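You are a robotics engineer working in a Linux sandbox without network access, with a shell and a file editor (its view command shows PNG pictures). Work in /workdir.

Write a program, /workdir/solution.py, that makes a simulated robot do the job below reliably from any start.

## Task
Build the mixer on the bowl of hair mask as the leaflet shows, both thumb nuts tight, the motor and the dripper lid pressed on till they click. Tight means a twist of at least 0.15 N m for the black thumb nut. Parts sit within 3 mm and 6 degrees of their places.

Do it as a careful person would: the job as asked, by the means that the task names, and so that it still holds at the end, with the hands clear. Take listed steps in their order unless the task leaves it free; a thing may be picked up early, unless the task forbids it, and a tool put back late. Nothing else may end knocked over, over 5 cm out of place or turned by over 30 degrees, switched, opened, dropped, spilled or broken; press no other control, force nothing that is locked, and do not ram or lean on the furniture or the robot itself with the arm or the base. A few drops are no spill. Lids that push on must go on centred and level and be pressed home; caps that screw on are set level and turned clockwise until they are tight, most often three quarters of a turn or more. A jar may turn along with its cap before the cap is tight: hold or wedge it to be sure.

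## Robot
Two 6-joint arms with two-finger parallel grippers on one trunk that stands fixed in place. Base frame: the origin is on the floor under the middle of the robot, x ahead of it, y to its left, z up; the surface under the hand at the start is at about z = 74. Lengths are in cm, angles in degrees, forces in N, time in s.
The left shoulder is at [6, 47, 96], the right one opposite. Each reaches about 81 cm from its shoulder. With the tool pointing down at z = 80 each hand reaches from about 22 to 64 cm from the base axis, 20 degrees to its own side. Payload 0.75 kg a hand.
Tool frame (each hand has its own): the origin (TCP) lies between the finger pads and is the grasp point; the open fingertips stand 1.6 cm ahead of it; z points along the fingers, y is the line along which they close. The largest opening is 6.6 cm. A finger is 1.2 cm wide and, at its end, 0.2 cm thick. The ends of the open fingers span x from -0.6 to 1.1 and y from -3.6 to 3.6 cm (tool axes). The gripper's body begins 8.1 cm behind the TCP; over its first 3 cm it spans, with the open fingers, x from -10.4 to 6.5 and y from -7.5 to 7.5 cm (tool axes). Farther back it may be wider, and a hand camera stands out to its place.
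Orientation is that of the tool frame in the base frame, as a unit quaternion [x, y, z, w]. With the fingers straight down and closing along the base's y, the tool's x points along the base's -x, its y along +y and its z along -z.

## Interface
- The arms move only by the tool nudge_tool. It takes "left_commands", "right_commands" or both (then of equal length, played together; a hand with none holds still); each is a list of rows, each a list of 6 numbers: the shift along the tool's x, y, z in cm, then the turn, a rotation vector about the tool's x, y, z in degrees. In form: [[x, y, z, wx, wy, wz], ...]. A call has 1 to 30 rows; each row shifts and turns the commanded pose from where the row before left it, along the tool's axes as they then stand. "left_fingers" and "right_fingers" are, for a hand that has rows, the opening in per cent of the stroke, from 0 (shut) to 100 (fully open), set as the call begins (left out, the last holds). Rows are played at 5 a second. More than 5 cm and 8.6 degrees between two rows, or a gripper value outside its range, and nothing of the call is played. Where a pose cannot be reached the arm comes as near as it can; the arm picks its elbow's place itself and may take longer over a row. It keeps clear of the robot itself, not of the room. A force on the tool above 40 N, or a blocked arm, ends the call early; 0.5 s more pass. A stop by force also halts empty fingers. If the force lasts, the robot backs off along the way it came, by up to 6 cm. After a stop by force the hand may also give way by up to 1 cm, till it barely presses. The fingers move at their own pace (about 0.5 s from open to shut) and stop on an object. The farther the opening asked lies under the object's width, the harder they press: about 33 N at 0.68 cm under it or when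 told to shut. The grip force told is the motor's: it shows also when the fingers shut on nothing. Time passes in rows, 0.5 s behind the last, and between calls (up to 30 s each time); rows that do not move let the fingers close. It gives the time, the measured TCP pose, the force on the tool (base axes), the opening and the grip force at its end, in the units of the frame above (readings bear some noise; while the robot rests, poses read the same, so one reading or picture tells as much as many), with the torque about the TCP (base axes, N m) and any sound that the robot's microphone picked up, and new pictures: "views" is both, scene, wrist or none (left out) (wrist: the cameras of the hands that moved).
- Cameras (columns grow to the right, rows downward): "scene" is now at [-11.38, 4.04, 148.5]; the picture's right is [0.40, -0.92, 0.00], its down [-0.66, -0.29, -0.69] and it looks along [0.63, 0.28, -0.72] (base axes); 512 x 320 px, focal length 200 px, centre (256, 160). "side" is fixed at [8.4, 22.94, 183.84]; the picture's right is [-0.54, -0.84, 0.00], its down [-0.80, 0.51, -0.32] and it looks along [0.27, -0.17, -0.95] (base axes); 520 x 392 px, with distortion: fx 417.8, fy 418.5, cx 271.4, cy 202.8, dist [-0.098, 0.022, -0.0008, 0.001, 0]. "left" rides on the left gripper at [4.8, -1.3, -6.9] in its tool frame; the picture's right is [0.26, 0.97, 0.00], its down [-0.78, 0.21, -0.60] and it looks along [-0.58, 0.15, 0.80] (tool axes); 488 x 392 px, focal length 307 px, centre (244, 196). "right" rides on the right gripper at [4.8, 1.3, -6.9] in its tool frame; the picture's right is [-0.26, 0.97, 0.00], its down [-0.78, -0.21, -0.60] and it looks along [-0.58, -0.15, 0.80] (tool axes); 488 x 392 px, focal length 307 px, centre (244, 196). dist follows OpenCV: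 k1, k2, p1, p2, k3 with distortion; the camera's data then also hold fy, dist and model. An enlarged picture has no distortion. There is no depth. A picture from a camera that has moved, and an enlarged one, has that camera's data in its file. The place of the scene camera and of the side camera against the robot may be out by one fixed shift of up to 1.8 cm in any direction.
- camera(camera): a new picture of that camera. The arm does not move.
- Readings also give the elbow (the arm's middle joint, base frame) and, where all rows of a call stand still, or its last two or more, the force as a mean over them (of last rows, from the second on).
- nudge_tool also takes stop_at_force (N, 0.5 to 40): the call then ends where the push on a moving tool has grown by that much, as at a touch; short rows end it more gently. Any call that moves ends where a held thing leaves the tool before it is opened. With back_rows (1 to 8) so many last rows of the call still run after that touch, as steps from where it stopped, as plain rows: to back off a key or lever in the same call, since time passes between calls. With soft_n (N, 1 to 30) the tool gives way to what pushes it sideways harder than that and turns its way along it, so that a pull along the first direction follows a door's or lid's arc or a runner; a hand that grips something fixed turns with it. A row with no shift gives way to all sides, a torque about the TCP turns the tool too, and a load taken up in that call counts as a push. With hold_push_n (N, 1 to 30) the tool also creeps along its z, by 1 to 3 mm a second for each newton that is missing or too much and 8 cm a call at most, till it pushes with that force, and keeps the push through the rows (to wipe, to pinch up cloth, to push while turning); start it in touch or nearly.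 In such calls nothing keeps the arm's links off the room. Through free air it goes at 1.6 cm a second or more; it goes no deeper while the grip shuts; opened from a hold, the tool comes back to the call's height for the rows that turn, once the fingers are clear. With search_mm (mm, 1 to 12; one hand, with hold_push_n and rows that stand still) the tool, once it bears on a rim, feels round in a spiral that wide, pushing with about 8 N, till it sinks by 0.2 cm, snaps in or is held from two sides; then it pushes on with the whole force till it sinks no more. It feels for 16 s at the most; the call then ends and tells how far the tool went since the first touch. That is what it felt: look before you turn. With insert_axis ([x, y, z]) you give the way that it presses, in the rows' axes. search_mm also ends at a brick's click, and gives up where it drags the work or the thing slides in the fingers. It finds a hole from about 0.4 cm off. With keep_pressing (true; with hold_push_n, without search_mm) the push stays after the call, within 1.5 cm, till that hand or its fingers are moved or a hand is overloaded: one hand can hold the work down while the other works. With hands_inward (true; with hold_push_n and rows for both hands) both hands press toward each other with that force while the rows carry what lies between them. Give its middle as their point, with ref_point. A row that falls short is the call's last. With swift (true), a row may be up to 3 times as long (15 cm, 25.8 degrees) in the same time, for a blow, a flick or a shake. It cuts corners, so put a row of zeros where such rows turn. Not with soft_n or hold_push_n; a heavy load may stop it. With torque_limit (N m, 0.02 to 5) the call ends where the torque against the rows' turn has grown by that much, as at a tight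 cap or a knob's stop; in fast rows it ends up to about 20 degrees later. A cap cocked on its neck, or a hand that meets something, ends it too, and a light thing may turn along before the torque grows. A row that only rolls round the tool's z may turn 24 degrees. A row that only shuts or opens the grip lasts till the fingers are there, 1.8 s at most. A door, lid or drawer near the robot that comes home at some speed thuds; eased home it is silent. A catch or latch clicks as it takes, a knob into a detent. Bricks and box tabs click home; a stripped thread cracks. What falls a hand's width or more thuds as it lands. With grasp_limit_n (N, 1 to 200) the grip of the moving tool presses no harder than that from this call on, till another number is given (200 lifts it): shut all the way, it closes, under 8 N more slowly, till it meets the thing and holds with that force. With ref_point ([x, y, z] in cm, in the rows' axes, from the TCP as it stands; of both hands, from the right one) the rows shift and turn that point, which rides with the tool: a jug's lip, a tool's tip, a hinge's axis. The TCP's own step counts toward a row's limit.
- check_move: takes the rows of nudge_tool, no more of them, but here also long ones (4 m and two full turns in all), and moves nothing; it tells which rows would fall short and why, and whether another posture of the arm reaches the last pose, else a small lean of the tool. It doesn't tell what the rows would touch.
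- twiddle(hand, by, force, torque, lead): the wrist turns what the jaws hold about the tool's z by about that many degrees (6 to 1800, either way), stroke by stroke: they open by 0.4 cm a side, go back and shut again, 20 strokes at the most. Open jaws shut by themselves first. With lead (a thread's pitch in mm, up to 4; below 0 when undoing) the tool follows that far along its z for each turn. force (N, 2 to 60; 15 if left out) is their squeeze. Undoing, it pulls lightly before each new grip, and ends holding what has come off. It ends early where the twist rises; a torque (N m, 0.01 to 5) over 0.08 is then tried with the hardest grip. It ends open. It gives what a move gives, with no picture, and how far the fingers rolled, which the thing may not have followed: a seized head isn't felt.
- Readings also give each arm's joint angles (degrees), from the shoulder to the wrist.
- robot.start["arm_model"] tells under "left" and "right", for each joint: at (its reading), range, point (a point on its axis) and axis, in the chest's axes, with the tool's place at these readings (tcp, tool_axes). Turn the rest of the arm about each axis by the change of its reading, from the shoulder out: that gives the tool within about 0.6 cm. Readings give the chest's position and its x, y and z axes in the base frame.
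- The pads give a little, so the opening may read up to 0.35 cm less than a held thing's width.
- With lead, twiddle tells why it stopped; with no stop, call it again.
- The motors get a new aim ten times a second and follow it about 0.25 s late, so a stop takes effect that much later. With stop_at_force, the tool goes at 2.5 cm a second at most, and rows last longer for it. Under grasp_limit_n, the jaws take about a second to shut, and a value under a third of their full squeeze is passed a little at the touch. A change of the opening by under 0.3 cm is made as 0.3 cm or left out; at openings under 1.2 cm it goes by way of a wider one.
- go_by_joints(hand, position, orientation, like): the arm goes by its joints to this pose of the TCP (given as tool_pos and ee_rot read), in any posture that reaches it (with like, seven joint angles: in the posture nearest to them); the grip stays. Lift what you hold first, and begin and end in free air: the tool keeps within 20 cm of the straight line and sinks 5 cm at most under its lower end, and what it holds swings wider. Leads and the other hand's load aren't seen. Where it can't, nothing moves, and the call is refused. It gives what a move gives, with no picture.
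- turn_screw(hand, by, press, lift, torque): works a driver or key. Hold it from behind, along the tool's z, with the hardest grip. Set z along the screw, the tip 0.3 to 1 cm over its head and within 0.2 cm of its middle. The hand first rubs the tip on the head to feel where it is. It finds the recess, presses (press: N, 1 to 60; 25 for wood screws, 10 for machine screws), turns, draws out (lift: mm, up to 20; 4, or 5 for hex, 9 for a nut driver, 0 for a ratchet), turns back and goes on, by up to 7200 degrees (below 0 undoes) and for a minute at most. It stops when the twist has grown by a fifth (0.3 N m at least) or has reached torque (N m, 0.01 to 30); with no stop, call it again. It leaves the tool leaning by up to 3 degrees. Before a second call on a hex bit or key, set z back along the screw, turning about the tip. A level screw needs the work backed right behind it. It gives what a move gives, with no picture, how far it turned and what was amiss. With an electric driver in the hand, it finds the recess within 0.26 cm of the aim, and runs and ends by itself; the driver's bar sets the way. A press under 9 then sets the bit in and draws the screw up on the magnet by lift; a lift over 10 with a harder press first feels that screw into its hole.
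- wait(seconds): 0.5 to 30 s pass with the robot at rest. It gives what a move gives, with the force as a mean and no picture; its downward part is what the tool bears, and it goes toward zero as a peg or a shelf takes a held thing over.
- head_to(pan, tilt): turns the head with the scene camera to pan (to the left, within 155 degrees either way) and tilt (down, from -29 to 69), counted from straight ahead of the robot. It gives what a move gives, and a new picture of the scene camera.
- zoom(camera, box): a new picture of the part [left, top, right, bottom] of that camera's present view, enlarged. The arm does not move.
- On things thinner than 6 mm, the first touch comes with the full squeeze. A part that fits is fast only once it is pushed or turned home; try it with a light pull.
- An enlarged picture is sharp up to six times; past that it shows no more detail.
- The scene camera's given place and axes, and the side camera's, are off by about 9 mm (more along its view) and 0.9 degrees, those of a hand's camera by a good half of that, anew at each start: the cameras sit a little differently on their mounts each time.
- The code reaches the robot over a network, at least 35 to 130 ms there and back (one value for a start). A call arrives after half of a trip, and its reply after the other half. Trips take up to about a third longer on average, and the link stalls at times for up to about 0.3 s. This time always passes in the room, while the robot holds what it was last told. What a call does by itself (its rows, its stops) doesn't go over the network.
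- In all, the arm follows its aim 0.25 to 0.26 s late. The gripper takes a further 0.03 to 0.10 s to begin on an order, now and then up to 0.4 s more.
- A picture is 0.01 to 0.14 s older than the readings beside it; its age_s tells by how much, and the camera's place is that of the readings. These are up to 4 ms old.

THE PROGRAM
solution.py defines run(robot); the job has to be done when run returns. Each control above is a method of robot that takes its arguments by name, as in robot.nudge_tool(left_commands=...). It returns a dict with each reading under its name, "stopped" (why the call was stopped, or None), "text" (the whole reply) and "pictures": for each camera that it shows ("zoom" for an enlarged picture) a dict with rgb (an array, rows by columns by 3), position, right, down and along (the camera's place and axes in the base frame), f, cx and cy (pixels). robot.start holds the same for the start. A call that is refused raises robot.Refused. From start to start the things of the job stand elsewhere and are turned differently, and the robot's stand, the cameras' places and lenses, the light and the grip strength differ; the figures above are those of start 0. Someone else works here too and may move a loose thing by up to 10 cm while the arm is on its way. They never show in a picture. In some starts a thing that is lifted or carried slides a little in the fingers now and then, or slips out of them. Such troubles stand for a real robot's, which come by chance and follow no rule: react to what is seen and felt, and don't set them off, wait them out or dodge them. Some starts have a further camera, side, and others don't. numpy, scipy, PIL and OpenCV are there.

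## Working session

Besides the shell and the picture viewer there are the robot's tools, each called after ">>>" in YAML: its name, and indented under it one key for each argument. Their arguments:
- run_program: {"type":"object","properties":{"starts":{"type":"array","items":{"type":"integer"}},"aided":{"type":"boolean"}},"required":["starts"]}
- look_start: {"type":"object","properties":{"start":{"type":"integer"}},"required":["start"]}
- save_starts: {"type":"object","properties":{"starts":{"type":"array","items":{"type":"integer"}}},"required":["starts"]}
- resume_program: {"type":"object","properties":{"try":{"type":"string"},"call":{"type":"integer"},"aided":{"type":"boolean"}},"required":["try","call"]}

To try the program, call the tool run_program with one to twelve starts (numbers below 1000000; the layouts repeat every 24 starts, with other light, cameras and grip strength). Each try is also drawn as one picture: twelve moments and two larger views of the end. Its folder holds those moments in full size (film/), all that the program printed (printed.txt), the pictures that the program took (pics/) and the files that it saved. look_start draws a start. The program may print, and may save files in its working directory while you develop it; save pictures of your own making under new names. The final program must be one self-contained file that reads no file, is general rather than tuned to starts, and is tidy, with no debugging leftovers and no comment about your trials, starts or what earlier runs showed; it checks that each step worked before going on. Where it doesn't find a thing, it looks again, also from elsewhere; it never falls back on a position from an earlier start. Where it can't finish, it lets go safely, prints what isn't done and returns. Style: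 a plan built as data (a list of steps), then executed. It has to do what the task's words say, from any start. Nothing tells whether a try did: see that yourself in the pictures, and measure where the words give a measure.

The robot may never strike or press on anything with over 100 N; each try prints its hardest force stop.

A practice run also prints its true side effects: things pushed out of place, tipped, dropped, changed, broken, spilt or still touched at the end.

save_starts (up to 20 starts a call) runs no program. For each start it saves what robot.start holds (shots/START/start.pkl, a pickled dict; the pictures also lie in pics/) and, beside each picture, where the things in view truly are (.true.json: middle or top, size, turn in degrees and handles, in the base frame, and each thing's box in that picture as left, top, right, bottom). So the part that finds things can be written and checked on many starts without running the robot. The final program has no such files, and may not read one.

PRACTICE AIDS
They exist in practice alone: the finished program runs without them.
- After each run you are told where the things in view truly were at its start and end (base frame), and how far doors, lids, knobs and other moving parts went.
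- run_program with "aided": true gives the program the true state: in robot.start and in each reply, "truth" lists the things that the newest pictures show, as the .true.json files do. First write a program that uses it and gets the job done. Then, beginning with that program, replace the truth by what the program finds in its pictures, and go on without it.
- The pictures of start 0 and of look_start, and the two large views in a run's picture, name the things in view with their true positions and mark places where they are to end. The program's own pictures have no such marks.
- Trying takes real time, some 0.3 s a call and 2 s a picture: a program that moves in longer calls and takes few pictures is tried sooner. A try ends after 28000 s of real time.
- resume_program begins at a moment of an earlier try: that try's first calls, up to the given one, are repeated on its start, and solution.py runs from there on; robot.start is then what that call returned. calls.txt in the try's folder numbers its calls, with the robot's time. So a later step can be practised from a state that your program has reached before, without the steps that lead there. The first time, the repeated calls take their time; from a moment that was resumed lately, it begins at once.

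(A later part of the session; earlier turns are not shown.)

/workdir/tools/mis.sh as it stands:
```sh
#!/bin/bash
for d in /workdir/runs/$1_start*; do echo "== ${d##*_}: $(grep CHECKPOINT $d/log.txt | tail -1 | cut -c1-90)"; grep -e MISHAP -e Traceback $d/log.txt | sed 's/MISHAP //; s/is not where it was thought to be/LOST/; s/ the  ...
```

>>> run_program:
  starts: [78,96,98,99,103,109,113,114,115,97,101,104]
  aided: true

```text
start 78: the program ran to its end; ended at 1881 s after 999 calls; force stops 1, the hardest at 44 N; side effects: none; picture: runs/054_start78/film.png
truly, at the start (base frame, cm): mixer bowl middle [42.4, 24.7, 78.4], turned 56.0 degrees; wire beater middle [34.3, 71.9, 75.6], turned -166.0 degrees; grey bush middle [30.1, 52.2, 75.5], turned -51.0 degrees; orange gear middle [33.7, 7.4, 75.5], turned 76.0 degrees; wire beater middle [31.8, 73.8, 75.5], turned 176.0 degrees; grey bush middle [50.2, 59.6, 75.5], turned -45.0 degrees; orange gear middle [33.8, -12.9, 75.6], turned 3.0 degrees; bowl lid middle [49.0, 48.6, 77.5], turned -90.0 degrees; blue gear middle [54.0, -19.2, 76.1], turned -131.0 degrees; gear cover middle [43.1, 4.9, 77.2], turned 88.0 degrees; oil dripper middle [61.8, -0.4, 75.7], turned -40.0 degrees; red drip pin middle [55.5, -12.5, 78.7], turned -90.0 degrees; black thumb nut middle [33.7, -3.7, 75.8], turned 53.0 degrees; black thumb nut middle [29.7, -5.9, 75.8], turned 5.0 degrees; cordless motor middle [46.3, -6.6, 77.0], turned -23.0 degrees; dripper lid middle [39.0, -21.0, 75.2], turned 141.0 degrees
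truly, at the end (base frame, cm): mixer bowl middle [42.4, 24.8, 78.4], turned 57.0 degrees; wire beater middle [43.6, 26.6, 80.5], turned 110.0 degrees; grey bush middle [41.3, 22.9, 83.5], turned -37.0 degrees; orange gear middle [41.2, 22.9, 85.0], turned 82.0 degrees; wire beater middle [41.2, 22.9, 80.5], turned -42.0 degrees; grey bush middle [43.7, 26.6, 83.5], turned -52.0 degrees; orange gear middle [43.8, 26.6, 85.0], turned -52.0 degrees; bowl lid middle [42.5, 24.7, 84.7], turned -124.0 degrees; blue gear middle [44.9, 21.6, 85.5], turned -101.0 degrees; gear cover middle [43.9, 23.7, 85.8], turned -124.0 degrees; oil dripper middle [38.0, 27.7, 85.2], turned -105.0 degrees; red drip pin middle [38.0, 27.7, 87.4], turned 83.0 degrees; black thumb nut middle [39.8, 19.9, 87.6], turned -144.0 degrees; black thumb nut middle [46.0, 29.0, 87.6], turned 114.0 degrees; cordless motor middle [44.9, 21.6, 91.5], turned -84.0 degrees; dripper lid middle [38.0, 27.7, 88.6], turned -90.0 degrees
dripper: the dripper lies otherwise than it seemed
The mixer is built.

start 96: the program ran to its end; ended at 1644 s after 931 calls; force stops 0; side effects: none; picture: runs/054_start96/film.png
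truly, at the start (base frame, cm): mixer bowl middle [46.6, 19.0, 78.4], turned -99.0 degrees; wire beater middle [34.2, 56.9, 80.0], turned -25.0 degrees; grey bush middle [27.8, 43.2, 74.9], turned -39.0 degrees; orange gear middle [33.9, -25.6, 75.4], turned 122.0 degrees; wire beater middle [35.0, 37.4, 80.0], turned -135.0 degrees; grey bush middle [41.6, 59.8, 75.5], turned -95.0 degrees; orange gear middle [57.9, -23.8, 75.6], turned 105.0 degrees; bowl lid middle [50.5, 39.7, 77.5], turned 78.0 degrees; blue gear middle [37.4, -6.7, 76.1], turned 91.0 degrees; gear cover middle [45.4, -6.2, 77.2], turned -92.0 degrees; oil dripper middle [57.8, 2.2, 77.1], turned 139.0 degrees; red drip pin middle [57.3, -18.1, 78.7], turned -92.0 degrees; black thumb nut middle [55.7, -14.8, 75.8], turned -109.0 degrees; black thumb nut middle [37.0, -1.3, 75.8], turned -4.0 degrees; cordless motor middle [47.2, -23.2, 77.0], turned 74.0 degrees; dripper lid middle [60.6, -12.1, 75.5], turned -97.0 degrees
truly, at the end (base frame, cm): mixer bowl middle [46.6, 18.9, 78.4], turned -100.0 degrees; wire beater middle [46.2, 16.7, 80.5], turned -84.0 degrees; grey bush middle [46.2, 16.6, 83.5], turned 43.0 degrees; orange gear middle [47.0, 21.0, 85.0], turned -53.0 degrees; wire beater middle [46.9, 21.0, 80.5], turned -155.0 degrees; grey bush middle [47.0, 21.0, 83.5], turned -173.0 degrees; orange gear middle [46.2, 16.6, 85.0], turned -130.0 degrees; bowl lid middle [46.6, 18.7, 84.7], turned -101.0 degrees; blue gear middle [50.0, 16.8, 85.5], turned 96.0 degrees; gear cover middle [48.2, 18.4, 85.8], turned -101.0 degrees; oil dripper middle [41.1, 19.7, 85.2], turned 170.0 degrees; red drip pin middle [41.2, 19.7, 87.4], turned -91.0 degrees; black thumb nut middle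 [48.0, 24.1, 87.6], turned -174.0 degrees; black thumb nut middle [45.9, 13.3, 87.6], turned 158.0 degrees; cordless motor middle [50.0, 16.8, 91.5], turned 100.0 degrees; dripper lid middle [41.1, 19.7, 88.6], turned -24.0 degrees
The mixer is built.

start 98: the program ran to its end; ended at 1928 s after 1009 calls; force stops 0; side effects: none; picture: runs/054_start98/film.png
truly, at the start (base frame, cm): mixer bowl middle [42.6, 12.9, 78.4], turned -102.0 degrees; wire beater middle [35.7, 56.0, 80.0], turned -148.0 degrees; grey bush middle [45.4, 55.4, 75.5], turned 71.0 degrees; orange gear middle [46.6, -20.3, 75.6], turned -141.0 degrees; wire beater middle [31.8, 32.9, 80.0], turned 174.0 degrees; grey bush middle [55.8, 47.2, 75.5], turned -53.0 degrees; orange gear middle [37.5, -11.5, 75.6], turned -7.0 degrees; bowl lid middle [47.2, 34.5, 77.5], turned 2.0 degrees; blue gear middle [39.4, -5.7, 76.1], turned 30.0 degrees; gear cover middle [48.0, -5.5, 77.2], turned -93.0 degrees; oil dripper middle [58.2, -26.8, 77.9], turned -79.0 degrees; red drip pin middle [56.7, -21.5, 78.7], turned -92.0 degrees; black thumb nut middle [42.9, -30.9, 75.0], turned 135.0 degrees; black thumb nut middle [32.3, -24.7, 75.8], turned -4.0 degrees; cordless motor middle [50.0, -28.1, 77.0], turned 142.0 degrees; dripper lid middle [39.4, -21.5, 75.5], turned 140.0 degrees
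truly, at the end (base frame, cm): mixer bowl middle [42.7, 13.2, 78.4], turned -102.0 degrees; wire beater middle [42.2, 11.2, 80.5], turned 149.0 degrees; grey bush middle [43.3, 15.5, 83.5], turned 3.0 degrees; orange gear middle [43.3, 15.5, 85.0], turned -35.0 degrees; wire beater middle [43.2, 15.4, 80.5], turned 173.0 degrees; grey bush middle [42.2, 11.3, 83.5], turned -70.0 degrees; orange gear middle [42.2, 11.3, 85.0], turned 24.0 degrees; bowl lid middle [42.7, 13.4, 84.7], turned -106.0 degrees; blue gear middle [46.0, 11.2, 85.5], turned 46.0 degrees; gear cover middle [44.4, 12.9, 85.8], turned -106.0 degrees; oil dripper middle [37.4, 14.9, 85.2], turned -161.0 degrees; red drip pin middle [37.4, 14.8, 87.4], turned 44.0 degrees; black thumb nut middle [44.6, 18.6, 87.6], turned -59.0 degrees; black thumb nut middle [41.6, 8.0, 87.6], turned 74.0 degrees; cordless motor middle [46.0, 11.3, 91.5], turned -81.0 degrees; dripper lid middle [37.4, 14.9, 88.6], turned -51.0 degrees
thumb nut 1 still tight: the left hand is held up
motor: the left hand is held up
motor: the left hand is held up
motor: the right hand is held up
The mixer is built.

start 99: the program ran to its end; ended at 1143 s after 329 calls; force stops 0; side effects: none; picture: runs/054_start99/film.png
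truly, at the start (base frame, cm): mixer bowl middle [55.6, 5.3, 78.4], turned 150.0 degrees; wire beater middle [48.1, 49.1, 80.0], turned -60.0 degrees; grey bush middle [54.7, 26.3, 75.5], turned 33.0 degrees; orange gear middle [37.3, -6.9, 75.3], turned 24.0 degrees; wire beater middle [36.4, 16.0, 75.5], turned 170.0 degrees; grey bush middle [44.6, 29.1, 75.5], turned 139.0 degrees; orange gear middle [40.3, -33.6, 75.6], turned -179.0 degrees; bowl lid middle [61.5, 39.5, 77.5], turned 180.0 degrees; blue gear middle [62.6, -33.1, 76.1], turned 33.0 degrees; gear cover middle [48.2, -16.0, 77.2], turned -90.0 degrees; oil dripper middle [60.5, -12.5, 78.1], turned -90.0 degrees; red drip pin middle [60.5, -27.5, 78.7], turned -90.0 degrees; black thumb nut middle [40.4, -20.3, 75.8], turned -110.0 degrees; black thumb nut middle [57.4, -35.8, 75.0], turned -136.0 degrees; cordless motor middle [49.7, -33.7, 77.0], turned -72.0 degrees; dripper lid middle [60.4, -22.0, 75.5], turned -134.0 degrees
truly, at the end (base frame, cm): mixer bowl middle [44.2, 14.2, 78.4], turned 151.0 degrees; wire beater middle [46.2, 13.1, 80.5], turned -104.0 degrees; grey bush middle [54.7, 26.3, 75.5], turned 33.0 degrees; orange gear middle [37.3, -6.9, 75.3], turned 24.0 degrees; wire beater middle [35.8, 16.2, 75.5], turned 168.0 degrees; grey bush middle [44.6, 29.1, 75.5], turned 139.0 degrees; orange gear middle [40.3, -33.6, 75.6], turned -179.0 degrees; bowl lid middle [61.5, 39.5, 77.5], turned 180.0 degrees; blue gear middle [62.6, -33.1, 76.1], turned 33.0 degrees; gear cover middle [48.2, -16.0, 77.2], turned -90.0 degrees; oil dripper middle [60.5, -12.5, 78.1], turned -90.0 degrees; red drip pin middle [60.5, -27.5, 78.7], turned -90.0 degrees; black thumb nut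 middle [40.4, -20.3, 75.8], turned -110.0 degrees; black thumb nut middle [57.4, -35.8, 75.0], turned -136.0 degrees; cordless motor middle [49.7, -33.7, 77.0], turned -72.0 degrees; dripper lid middle [60.4, -22.0, 75.5], turned -134.0 degrees
beater 2: the beater is not where it was thought to be
beater 2: the beater is not where it was thought to be
beater 2: the beater is not where it was thought to be
beater 2: the beater is not where it was thought to be
beater 2: the beater lies otherwise than it seemed
beater 2: the beater is not where it was thought to be
beater 2: the fingers did not get the beater
beater 2: the beater is not where it was thought to be
Not done: beater 2, bowl within reach, with the beaters out of its way, lid, bush 1, bush 2, orange gear 1, orange gear 2, blue gear, cover, thumb nut 1, thumb nut 1 tight, thumb nut 2, thumb nut 2 tight, thumb nut 1 still tight, lid square on the bowl, motor, motor clicked, dripper, dripper lid, dripper lid clicked, drip pin, lid still square

start 103: the program ran to its end; ended at 1896 s after 1065 calls; force stops 0; side effects: none; picture: runs/054_start103/film.png
truly, at the start (base frame, cm): mixer bowl middle [49.4, 17.8, 78.4], turned 67.0 degrees; wire beater middle [29.9, 45.0, 80.0], turned 109.0 degrees; grey bush middle [30.7, 61.3, 74.8], turned 106.0 degrees; orange gear middle [30.9, -7.8, 75.6], turned -85.0 degrees; wire beater middle [39.7, 58.6, 80.0], turned 14.0 degrees; grey bush middle [38.7, 35.9, 75.5], turned 96.0 degrees; orange gear middle [28.4, -26.2, 75.3], turned 168.0 degrees; bowl lid middle [51.8, 41.5, 77.5], turned 84.0 degrees; blue gear middle [46.2, -25.9, 75.8], turned -122.0 degrees; gear cover middle [43.2, -6.0, 77.2], turned -90.0 degrees; oil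 dripper middle [53.2, 1.6, 77.9], turned -1.0 degrees; red drip pin middle [55.5, -17.5, 78.7], turned -90.0 degrees; black thumb nut middle [60.8, -6.2, 75.0], turned -19.0 degrees; black thumb nut middle [51.6, -4.5, 75.8], turned 134.0 degrees; cordless motor middle [58.1, -26.6, 76.7], turned -20.0 degrees; dripper lid middle [30.7, 3.0, 75.2], turned 92.0 degrees
truly, at the end (base frame, cm): mixer bowl middle [49.4, 17.7, 78.4], turned 67.0 degrees; wire beater middle [50.2, 19.7, 80.5], turned 130.0 degrees; grey bush middle [48.5, 15.7, 83.5], turned 101.0 degrees; orange gear middle [50.3, 19.7, 85.0], turned -19.0 degrees; wire beater middle [48.5, 15.7, 80.5], turned -33.0 degrees; grey bush middle [50.2, 19.7, 83.5], turned 28.0 degrees; orange gear middle [48.5, 15.7, 85.0], turned 175.0 degrees; bowl lid middle [49.4, 17.7, 84.7], turned 64.0 degrees; blue gear middle [46.5, 20.3, 85.5], turned -151.0 degrees; gear cover middle [47.8, 18.4, 85.8], turned 65.0 degrees; oil dripper middle [54.4, 15.3, 85.2], turned -150.0 degrees; red drip pin middle [54.4, 15.4, 87.4], turned -143.0 degrees; black thumb nut middle [46.6, 12.9, 87.6], turned -83.0 degrees; black thumb nut middle [51.4, 22.8, 87.6], turned 7.0 degrees; cordless motor middle [46.5, 20.4, 91.5], turned -124.0 degrees; dripper lid middle [54.4, 15.3, 88.6], turned -123.0 degrees
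orange gear 2: the fingers did not get the orange gear
orange gear 2: the orange gear is not where it was thought to be
orange gear 2: the fingers did not get the orange gear
The mixer is built.

start 109: the program ran to its end; ended at 1912 s after 1051 calls; force stops 0; side effects: none; picture: runs/054_start109/film.png
truly, at the start (base frame, cm): mixer bowl middle [48.6, 20.8, 78.4], turned -28.0 degrees; wire beater middle [45.0, 35.6, 80.0], turned 89.0 degrees; grey bush middle [28.4, 59.0, 75.5], turned -106.0 degrees; orange gear middle [31.3, -2.2, 75.6], turned -42.0 degrees; wire beater middle [30.7, 39.2, 80.0], turned 11.0 degrees; grey bush middle [28.3, 45.4, 75.5], turned -158.0 degrees; orange gear middle [31.5, -11.2, 75.6], turned -133.0 degrees; bowl lid middle [47.9, 53.3, 77.5], turned 172.0 degrees; blue gear middle [49.6, -26.2, 75.8], turned 60.0 degrees; gear cover middle [45.0, -1.2, 77.2], turned -79.0 degrees; oil dripper middle [53.2, -27.8, 75.7], turned -11.0 degrees; red drip pin middle [55.5, -17.5, 78.7], turned -90.0 degrees; black thumb nut middle [58.0, 6.3, 75.0], turned 101.0 degrees; black thumb nut middle [34.8, -25.8, 75.0], turned -130.0 degrees; cordless motor middle [40.9, -17.7, 77.0], turned -121.0 degrees; dripper lid middle [56.6, -6.1, 75.5], turned 48.0 degrees
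truly, at the end (base frame, cm): mixer bowl middle [48.7, 20.9, 78.4], turned -29.0 degrees; wire beater middle [50.6, 19.8, 80.5], turned 75.0 degrees; grey bush middle [50.7, 19.8, 83.5], turned -65.0 degrees; orange gear middle [46.8, 21.8, 85.0], turned -22.0 degrees; wire beater middle [46.8, 21.8, 80.5], turned -4.0 degrees; grey bush middle [46.8, 21.8, 83.5], turned -123.0 degrees; orange gear middle [50.6, 19.7, 85.0], turned -116.0 degrees; bowl lid middle [48.8, 20.7, 84.7], turned 151.0 degrees; blue gear middle [45.9, 18.1, 85.5], turned -175.0 degrees; gear cover middle [47.9, 19.2, 85.8], turned 151.0 degrees; oil dripper middle [51.5, 25.6, 85.2], turned 128.0 degrees; red drip pin middle [51.5, 25.6, 87.4], turned 103.0 degrees; black thumb nut middle [43.8, 23.1, 87.6], turned 60.0 degrees; black thumb nut middle [53.4, 17.7, 87.6], turned 151.0 degrees; cordless motor middle [45.9, 18.1, 91.5], turned 95.0 degrees; dripper lid middle [51.5, 25.6, 88.6], turned 132.0 degrees
motor: the left hand is held up
motor: the left hand is held up
motor: the motor can't be made out in the hand
drip pin: the drip pin has missed its place
The mixer is built.

start 113: the program ran to its end; ended at 2020 s after 1114 calls; force stops 0; side effects: none; picture: runs/054_start113/film.png
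truly, at the start (base frame, cm): mixer bowl middle [39.9, 20.2, 78.4], turned -129.0 degrees; wire beater middle [43.1, 61.9, 80.0], turned 40.0 degrees; grey bush middle [28.5, 58.0, 75.0], turned 86.0 degrees; orange gear middle [51.4, -7.6, 75.6], turned -16.0 degrees; wire beater middle [36.9, 53.5, 80.0], turned -21.0 degrees; grey bush middle [30.9, 49.2, 75.5], turned -66.0 degrees; orange gear middle [28.6, -8.6, 75.6], turned -33.0 degrees; bowl lid middle [51.6, 44.3, 77.5], turned 102.0 degrees; blue gear middle [59.5, -8.1, 75.8], turned -115.0 degrees; gear cover middle [41.8, -5.1, 77.2], turned -88.0 degrees; oil dripper middle [57.1, 1.8, 77.9], turned 40.0 degrees; red drip pin middle [54.4, -16.3, 78.7], turned -88.0 degrees; black thumb nut middle [60.8, -25.2, 75.0], turned -89.0 degrees; black thumb nut middle [47.3, -28.7, 75.0], turned -11.0 degrees; cordless motor middle [30.9, -0.2, 77.0], turned -145.0 degrees; dripper lid middle [33.1, -24.0, 75.5], turned -141.0 degrees
truly, at the end (base frame, cm): mixer bowl middle [40.1, 21.8, 78.4], turned -144.0 degrees; wire beater middle [38.3, 20.5, 80.5], turned -47.0 degrees; grey bush middle [41.8, 23.1, 83.5], turned 33.0 degrees; orange gear middle [38.2, 20.6, 85.0], turned -59.0 degrees; wire beater middle [41.8, 23.1, 80.5], turned -85.0 degrees; grey bush middle [38.3, 20.6, 83.5], turned -111.0 degrees; orange gear middle [41.9, 23.1, 85.0], turned 7.0 degrees; bowl lid middle [40.1, 21.9, 84.7], turned -146.0 degrees; blue gear middle [41.1, 18.1, 85.5], turned -51.0 degrees; gear cover middle [41.0, 20.5, 85.8], turned -146.0 degrees; oil dripper middle [37.1, 26.5, 85.2], turned 2.0 degrees; red drip pin middle [37.1, 26.6, 87.4], turned -142.0 degrees; black thumb nut middle [44.9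, 24.6, 87.6], turned 157.0 degrees; black thumb nut middle [35.7, 18.5, 87.6], turned 31.0 degrees; cordless motor middle [41.2, 18.1, 91.5], turned 38.0 degrees; dripper lid middle [37.1, 26.5, 88.6], turned -82.0 degrees
cover: the cover is not where it was thought to be
thumb nut 2 tight: the thumb nut does not get tight
The mixer is built.

start 114: the program ran to its end; ended at 1831 s after 1031 calls; force stops 0; side effects: none; picture: runs/054_start114/film.png
truly, at the start (base frame, cm): mixer bowl middle [50.0, 20.2, 78.4], turned 59.0 degrees; wire beater middle [36.9, 51.6, 80.0], turned -50.0 degrees; grey bush middle [28.5, 52.9, 74.9], turned -131.0 degrees; orange gear middle [30.2, 0.9, 75.6], turned -65.0 degrees; wire beater middle [38.8, 39.6, 80.0], turned -84.0 degrees; grey bush middle [27.3, 58.5, 75.0], turned -91.0 degrees; orange gear middle [30.0, -9.9, 75.6], turned -107.0 degrees; bowl lid middle [52.8, 55.9, 77.5], turned 66.0 degrees; blue gear middle [35.5, -16.7, 76.1], turned -117.0 degrees; gear cover middle [44.9, -3.1, 77.2], turned 3.0 degrees; oil dripper middle [57.7, 0.8, 77.9], turned 21.0 degrees; red drip pin middle [55.5, -17.5, 78.7], turned -90.0 degrees; black thumb nut middle [58.8, -10.5, 75.8], turned 179.0 degrees; black thumb nut middle [25.0, -22.0, 75.0], turned -108.0 degrees; cordless motor middle [57.5, -26.3, 76.8], turned -27.0 degrees; dripper lid middle [49.0, -13.5, 75.5], turned -136.0 degrees
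truly, at the end (base frame, cm): mixer bowl middle [50.2, 20.4, 78.4], turned 60.0 degrees; wire beater middle [49.1, 18.4, 80.5], turned -92.0 degrees; grey bush middle [51.3, 22.2, 83.5], turned -12.0 degrees; orange gear middle [51.4, 22.2, 85.0], turned -76.0 degrees; wire beater middle [51.3, 22.3, 80.5], turned -110.0 degrees; grey bush middle [49.2, 18.4, 83.5], turned -48.0 degrees; orange gear middle [49.2, 18.4, 85.0], turned -124.0 degrees; bowl lid middle [50.3, 20.3, 84.7], turned 60.0 degrees; blue gear middle [47.7, 23.2, 85.5], turned -3.0 degrees; gear cover middle [48.9, 21.2, 85.8], turned 61.0 degrees; oil dripper middle [55.2, 17.6, 85.2], turned 27.0 degrees; red drip pin middle [55.2, 17.6, 87.4], turned 127.0 degrees; black thumb nut middle [52.7, 25.3, 87.6], turned 64.0 degrees; black thumb nut middle [47.3, 15.7, 87.6], turned 150.0 degrees; cordless motor middle [47.7, 23.2, 91.5], turned -126.0 degrees; dripper lid middle [55.2, 17.6, 88.6], turned -61.0 degrees
The mixer is built.

start 115: the program ran to its end; ended at 2771 s after 1540 calls; force stops 0; side effects: mixer dripper on the floor; mixer top on the floor; picture: runs/054_start115/film.png
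truly, at the start (base frame, cm): mixer bowl middle [46.4, 17.8, 78.4], turned 130.0 degrees; wire beater middle [37.4, 38.1, 80.0], turned 114.0 degrees; grey bush middle [34.4, 52.5, 75.5], turned 12.0 degrees; orange gear middle [36.8, -2.1, 75.6], turned 127.0 degrees; wire beater middle [55.5, 35.7, 80.0], turned -100.0 degrees; grey bush middle [42.8, 62.9, 75.0], turned 19.0 degrees; orange gear middle [66.1, -17.7, 75.3], turned 111.0 degrees; bowl lid middle [57.7, 49.5, 77.5], turned 85.0 degrees; blue gear middle [35.4, -22.4, 76.1], turned -15.0 degrees; gear cover middle [49.0, -6.1, 77.2], turned 166.0 degrees; oil dripper middle [59.2, -24.0, 77.9], turned -83.0 degrees; red drip pin middle [60.5, -17.5, 78.7], turned -90.0 degrees; black thumb nut middle [40.4, -30.4, 75.0], turned -66.0 degrees; black thumb nut middle [36.6, -14.5, 75.8], turned 3.0 degrees; cordless motor middle [55.1, -17.5, 77.0], turned 83.0 degrees; dripper lid middle [70.1, -25.1, 74.7], turned -4.0 degrees
truly, at the end (base frame, cm): mixer bowl middle [46.9, 18.7, 78.4], turned 130.0 degrees; wire beater middle [45.5, 20.4, 80.5], turned 96.0 degrees; grey bush middle [48.3, 17.2, 83.5], turned -27.0 degrees; orange gear middle [48.4, 17.1, 85.0], turned 166.0 degrees; wire beater middle [48.3, 17.1, 80.5], turned -125.0 degrees; grey bush middle [45.5, 20.5, 83.5], turned -29.0 degrees; orange gear middle [45.5, 20.5, 85.0], turned 43.0 degrees; bowl lid middle [46.9, 18.9, 84.7], turned -49.0 degrees; blue gear middle [50.6, 20.4, 85.5], turned -84.0 degrees; gear cover middle [48.2, 19.9, 85.8], turned -49.0 degrees; oil dripper middle [-2.0, 82.2, 1.9], turned -55.0 degrees; red drip pin middle [60.6, -17.3, 78.7], turned 27.0 degrees; black thumb nut middle [43.7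, 23.3, 87.6], turned 131.0 degrees; black thumb nut middle [50.8, 14.9, 87.6], turned -174.0 degrees; cordless motor middle [50.5, 20.3, 91.5], turned -174.0 degrees; dripper lid middle [0.8, 84.1, 1.9], turned 124.0 degrees
cover: the cover is not where it was thought to be
drip pin: the drip pin has missed its place
dripper: the dripper is not where it was thought to be
dripper: the dripper is not to be found
dripper: the dripper is not to be found
dripper: the dripper is not to be found
dripper: the dripper is not to be found
dripper: the dripper is not to be found
dripper: the dripper is not to be found
dripper: the dripper is not to be found
Not done: dripper, drip pin, lid still square

start 97: the program ran to its end; ended at 1643 s after 954 calls; force stops 0; side effects: none; picture: runs/054_start97/film.png
truly, at the start (base frame, cm): mixer bowl middle [38.7, 21.0, 78.4], turned -114.0 degrees; wire beater middle [30.0, 72.0, 79.2], turned -123.0 degrees; grey bush middle [36.1, 56.3, 75.5], turned -72.0 degrees; orange gear middle [31.1, 3.2, 75.6], turned 30.0 degrees; wire beater middle [38.8, 62.5, 80.0], turned 5.0 degrees; grey bush middle [33.6, 61.9, 75.5], turned -146.0 degrees; orange gear middle [30.8, -13.1, 75.6], turned 146.0 degrees; bowl lid middle [53.0, 58.0, 77.5], turned -75.0 degrees; blue gear middle [33.4, -21.6, 75.9], turned -110.0 degrees; gear cover middle [42.1, -2.2, 77.2], turned -95.0 degrees; oil dripper middle [55.8, 3.6, 77.9], turned 79.0 degrees; red drip pin middle [54.9, -15.3, 78.7], turned -95.0 degrees; black thumb nut middle [52.4, -10.4, 75.8], turned 88.0 degrees; black thumb nut middle [33.6, -2.8, 75.8], turned -91.0 degrees; cordless motor middle [49.0, -17.4, 77.0], turned 48.0 degrees; dripper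 lid middle [58.0, -8.0, 75.5], turned -99.0 degrees
truly, at the end (base frame, cm): mixer bowl middle [38.6, 21.0, 78.4], turned -114.0 degrees; wire beater middle [37.7, 19.0, 80.5], turned 156.0 degrees; grey bush middle [37.7, 18.9, 83.5], turned 172.0 degrees; orange gear middle [37.7, 18.9, 85.0], turned 31.0 degrees; wire beater middle [39.5, 23.0, 80.5], turned -47.0 degrees; grey bush middle [39.5, 22.9, 83.5], turned 137.0 degrees; orange gear middle [39.5, 22.9, 85.0], turned 6.0 degrees; bowl lid middle [38.6, 20.9, 84.7], turned -115.0 degrees; blue gear middle [41.5, 18.2, 85.5], turned 112.0 degrees; gear cover middle [40.1, 20.1, 85.8], turned -116.0 degrees; oil dripper middle [33.6, 23.2, 85.2], turned 24.0 degrees; red drip pin middle [33.6, 23.1, 87.4], turned -43.0 degrees; black thumb nut middle [36.6, 15.7, 87.6], turned 24.0 degrees; black thumb nut middle [41.3, 25.7, 87.6], turned -169.0 degrees; cordless motor middle [41.4, 18.1, 91.5], turned -132.0 degrees; dripper lid middle [33.6, 23.2, 88.6], turned 0.0 degrees
bush 2: the bush is not where it was thought to be
motor: the left hand is held up
drip pin: the fingers did not get the drip pin
The mixer is built.

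start 101: the program ran to its end; ended at 1016 s after 327 calls; force stops 0; side effects: none; picture: runs/054_start101/film.png
truly, at the start (base frame, cm): mixer bowl middle [42.7, 22.6, 78.4], turned 66.0 degrees; wire beater middle [37.0, 50.2, 80.0], turned -94.0 degrees; grey bush middle [27.1, 54.0, 75.0], turned -79.0 degrees; orange gear middle [33.0, 3.0, 75.6], turned -90.0 degrees; wire beater middle [34.7, 38.1, 80.0], turned -55.0 degrees; grey bush middle [35.2, 66.8, 74.7], turned -119.0 degrees; orange gear middle [33.9, -5.8, 75.6], turned -128.0 degrees; bowl lid middle [50.5, 45.6, 77.5], turned 165.0 degrees; blue gear middle [29.4, -21.0, 75.8], turned -93.0 degrees; gear cover middle [43.2, -1.0, 77.2], turned -90.0 degrees; oil dripper middle [56.6, -1.2, 77.9], turned 39.0 degrees; red drip pin middle [55.5, -12.5, 78.7], turned -90.0 degrees; black thumb nut middle [48.4, -10.7, 75.8], turned -86.0 degrees; black thumb nut middle [36.3, -16.8, 75.8], turned -137.0 degrees; cordless motor middle [44.8, -19.0, 77.0], turned 116.0 degrees; dripper lid middle [59.9, -19.4, 75.5], turned 11.0 degrees
truly, at the end (base frame, cm): mixer bowl middle [42.7, 22.6, 78.4], turned 66.0 degrees; wire beater middle [43.6, 24.6, 80.5], turned -136.0 degrees; grey bush middle [27.1, 54.0, 75.0], turned -79.0 degrees; orange gear middle [33.0, 3.0, 75.6], turned -90.0 degrees; wire beater middle [43.3, 20.5, 76.6], turned -69.0 degrees; grey bush middle [35.2, 66.8, 74.7], turned -119.0 degrees; orange gear middle [33.9, -5.8, 75.6], turned -128.0 degrees; bowl lid middle [50.5, 45.6, 77.5], turned 165.0 degrees; blue gear middle [29.4, -21.0, 75.8], turned -93.0 degrees; gear cover middle [43.2, -1.0, 77.2], turned -90.0 degrees; oil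 dripper middle [56.6, -1.2, 77.9], turned 39.0 degrees; red drip pin middle [55.5, -12.5, 78.7], turned -90.0 degrees; black thumb nut middle [48.4, -10.7, 75.8], turned -86.0 degrees; black thumb nut middle [36.3, -16.8, 75.8], turned -137.0 degrees; cordless motor middle [44.8, -19.0, 77.0], turned 116.0 degrees; dripper lid middle [59.9, -19.4, 75.5], turned 11.0 degrees
beater 1: the beater is not where it was thought to be
beater 2: the beater is not where it was thought to be
beater 2: the beater is not where it was thought to be
beater 2: the beater is not where it was thought to be
beater 2: the beater is not where it was thought to be
beater 2: the fingers did not get the beater
beater 2: the fingers did not get the beater
beater 2: the fingers did not get the beater
beater 2: the beater lies otherwise than it seemed
Not done: beater 2, bowl within reach, with the beaters out of its way, lid, bush 1, bush 2, orange gear 1, orange gear 2, blue gear, cover, thumb nut 1, thumb nut 1 tight, thumb nut 2, thumb nut 2 tight, thumb nut 1 still tight, lid square on the bowl, motor, motor clicked, dripper, dripper lid, dripper lid clicked, drip pin, lid still square

start 104: the program ran to its end; ended at 1941 s after 1054 calls; force stops 0; side effects: none; picture: runs/054_start104/film.png
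truly, at the start (base frame, cm): mixer bowl middle [56.7, 18.2, 78.4], turned 8.0 degrees; wire beater middle [33.0, 62.7, 79.2], turned 38.0 degrees; grey bush middle [43.7, 57.8, 75.5], turned -114.0 degrees; orange gear middle [38.4, 7.9, 75.4], turned 175.0 degrees; wire beater middle [60.8, 47.3, 80.0], turned 90.0 degrees; grey bush middle [39.0, 59.8, 75.5], turned 163.0 degrees; orange gear middle [35.8, -0.9, 75.6], turned -44.0 degrees; bowl lid middle [58.7, 65.4, 77.5], turned -118.0 degrees; blue gear middle [34.2, -15.5, 76.1], turned 156.0 degrees; gear cover middle [48.2, -1.0, 77.2], turned -90.0 degrees; oil dripper middle [58.2, -7.3, 77.9], turned -97.0 degrees; red drip pin middle [60.5, -12.5, 78.7], turned -90.0 degrees; black thumb nut middle [38.1, -25.2, 75.0], turned -170.0 degrees; black thumb nut middle [69.1, -10.3, 75.0], turned 104.0 degrees; cordless motor middle [47.5, -10.7, 77.0], turned 71.0 degrees; dripper lid middle [57.9, -18.3, 75.5], turned -53.0 degrees
truly, at the end (base frame, cm): mixer bowl middle [50.7, 21.8, 78.4], turned -2.0 degrees; wire beater middle [48.5, 21.9, 80.5], turned -36.0 degrees; grey bush middle [48.5, 21.8, 83.5], turned -146.0 degrees; orange gear middle [48.5, 21.9, 85.0], turned 170.0 degrees; wire beater middle [52.9, 21.8, 80.5], turned 51.0 degrees; grey bush middle [52.8, 21.8, 83.5], turned 106.0 degrees; orange gear middle [52.8, 21.8, 85.0], turned 4.0 degrees; bowl lid middle [50.6, 21.8, 84.7], turned 178.0 degrees; blue gear middle [49.3, 18.1, 85.5], turned -59.0 degrees; gear cover middle [50.5, 20.1, 85.8], turned 178.0 degrees; oil dripper middle [50.8, 27.3, 85.2], turned -147.0 degrees; red drip pin middle [50.8, 27.3, 87.4], turned -10.0 degrees; black thumb nut middle [56.1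, 21.2, 87.6], turned -119.0 degrees; black thumb nut middle [45.1, 21.6, 87.6], turned -67.0 degrees; cordless motor middle [49.2, 18.1, 91.5], turned -134.0 degrees; dripper lid middle [50.8, 27.3, 88.6], turned -126.0 degrees
The mixer is built.
```

```bash
cd /workdir; tools/mis.sh 054; grep -n -e "STEP drip pin" -e "STEP dripper" runs/054_start115/log.txt | head
```

```text
== start101:  149 CHECKPOINT beater 1 call 149 real 1125 cpu 183 robot 357.9
103 beater 1: beater LOST;153 beater 2: beater LOST x4;268 beater 2: fingers did not get beater x3;326 beater 2: beater lies otherwise than it seemed;327 Not done: beater 2, bowl within reach, with beaters out of its way, lid, bush 1, bush 2, orange gear 1, orange gear 2, blue gear, cover, thumb nut 1, thumb nut 1 tight, thumb nut 2, thumb nut 2 tight, thumb nut 1 still tight, lid square on bowl, motor, motor clicked, dripper, dripper lid, dripper lid clicked, drip pin, lid still square
== start103: 1064 CHECKPOINT lid still square call 1064 real 4177 cpu 331 robot 1892.2
293 orange gear 2: fingers did not get orange gear;305 orange gear 2: orange gear LOST;348 orange gear 2: fingers did not get orange gear;1065 The mixer is built.
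== start104: 1053 CHECKPOINT lid still square call 1053 real 4341 cpu 307 robot 1934.2
1054 The mixer is built.
== start109: 1050 CHECKPOINT lid still square call 1050 real 4418 cpu 339 robot 1907.3
743 motor: left hand is held up x2;762 motor: motor can't be made out in hand;1014 drip pin: drip pin has missed its place;1051 The mixer is built.
== start113: 1113 CHECKPOINT lid still square call 1113 real 4906 cpu 346 robot 2015.0
426 cover: cover LOST;776 thumb nut 2 tight: thumb nut does not get tight;1114 The mixer is built.
== start114: 1030 CHECKPOINT lid still square call 1030 real 4095 cpu 277 robot 1826.7
1031 The mixer is built.
== start115:  913 CHECKPOINT dripper lid clicked call 913 real 4195 cpu 380 robot 1695.7
404 cover: cover LOST;949 drip pin: drip pin has missed its place;988 dripper: dripper LOST;1065 dripper: dripper is not to be found x7;1540 Not done: dripper, drip pin, lid still square
== start78:  998 CHECKPOINT lid still square call 998 real 4201 cpu 357 robot 1876.2
783 dripper: dripper lies otherwise than it seemed;999 The mixer is built.
== start96:  929 CHECKPOINT lid still square call 929 real 3989 cpu 294 robot 1633.7
931 The mixer is built.
== start97:  951 CHECKPOINT lid still square call 951 real 3874 cpu 300 robot 1630.3
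216 bush 2: bush LOST;747 motor: left hand is held up;896 drip pin: fingers did not get drip pin;954 The mixer is built.
== start98: 1007 CHECKPOINT lid still square call 1007 real 4736 cpu 423 robot 1918.0
672 thumb nut 1 still tight: left hand is held up;791 motor: left hand is held up x2;815 motor: right hand is held up;1009 The mixer is built.
== start99:  112 CHECKPOINT beater 1 call 112 real 923 cpu 144 robot 320.0
119 beater 2: beater LOST x4;243 beater 2: beater lies otherwise than it seemed;252 beater 2: beater LOST;286 beater 2: fingers did not get beater;315 beater 2: beater LOST;329 Not done: beater 2, bowl within reach, with beaters out of its way, lid, bush 1, bush 2, orange gear 1, orange gear 2, blue gear, cover, thumb nut 1, thumb nut 1 tight, thumb nut 2, thumb nut 2 tight, thumb nut 1 still tight, lid square on bowl, motor, motor clicked, dripper, dripper lid, dripper lid clicked, drip pin, lid still square
1632: 837 STEP dripper
1689: 875 STEP dripper lid
1744: 913 STEP dripper lid clicked
1746: 913 STEP drip pin
1805: 975 STEP dripper
1861:1002 STEP dripper
1938:1079 STEP dripper
2014:1156 STEP dripper
2090:1233 STEP dripper
2170:1309 STEP dripper
```

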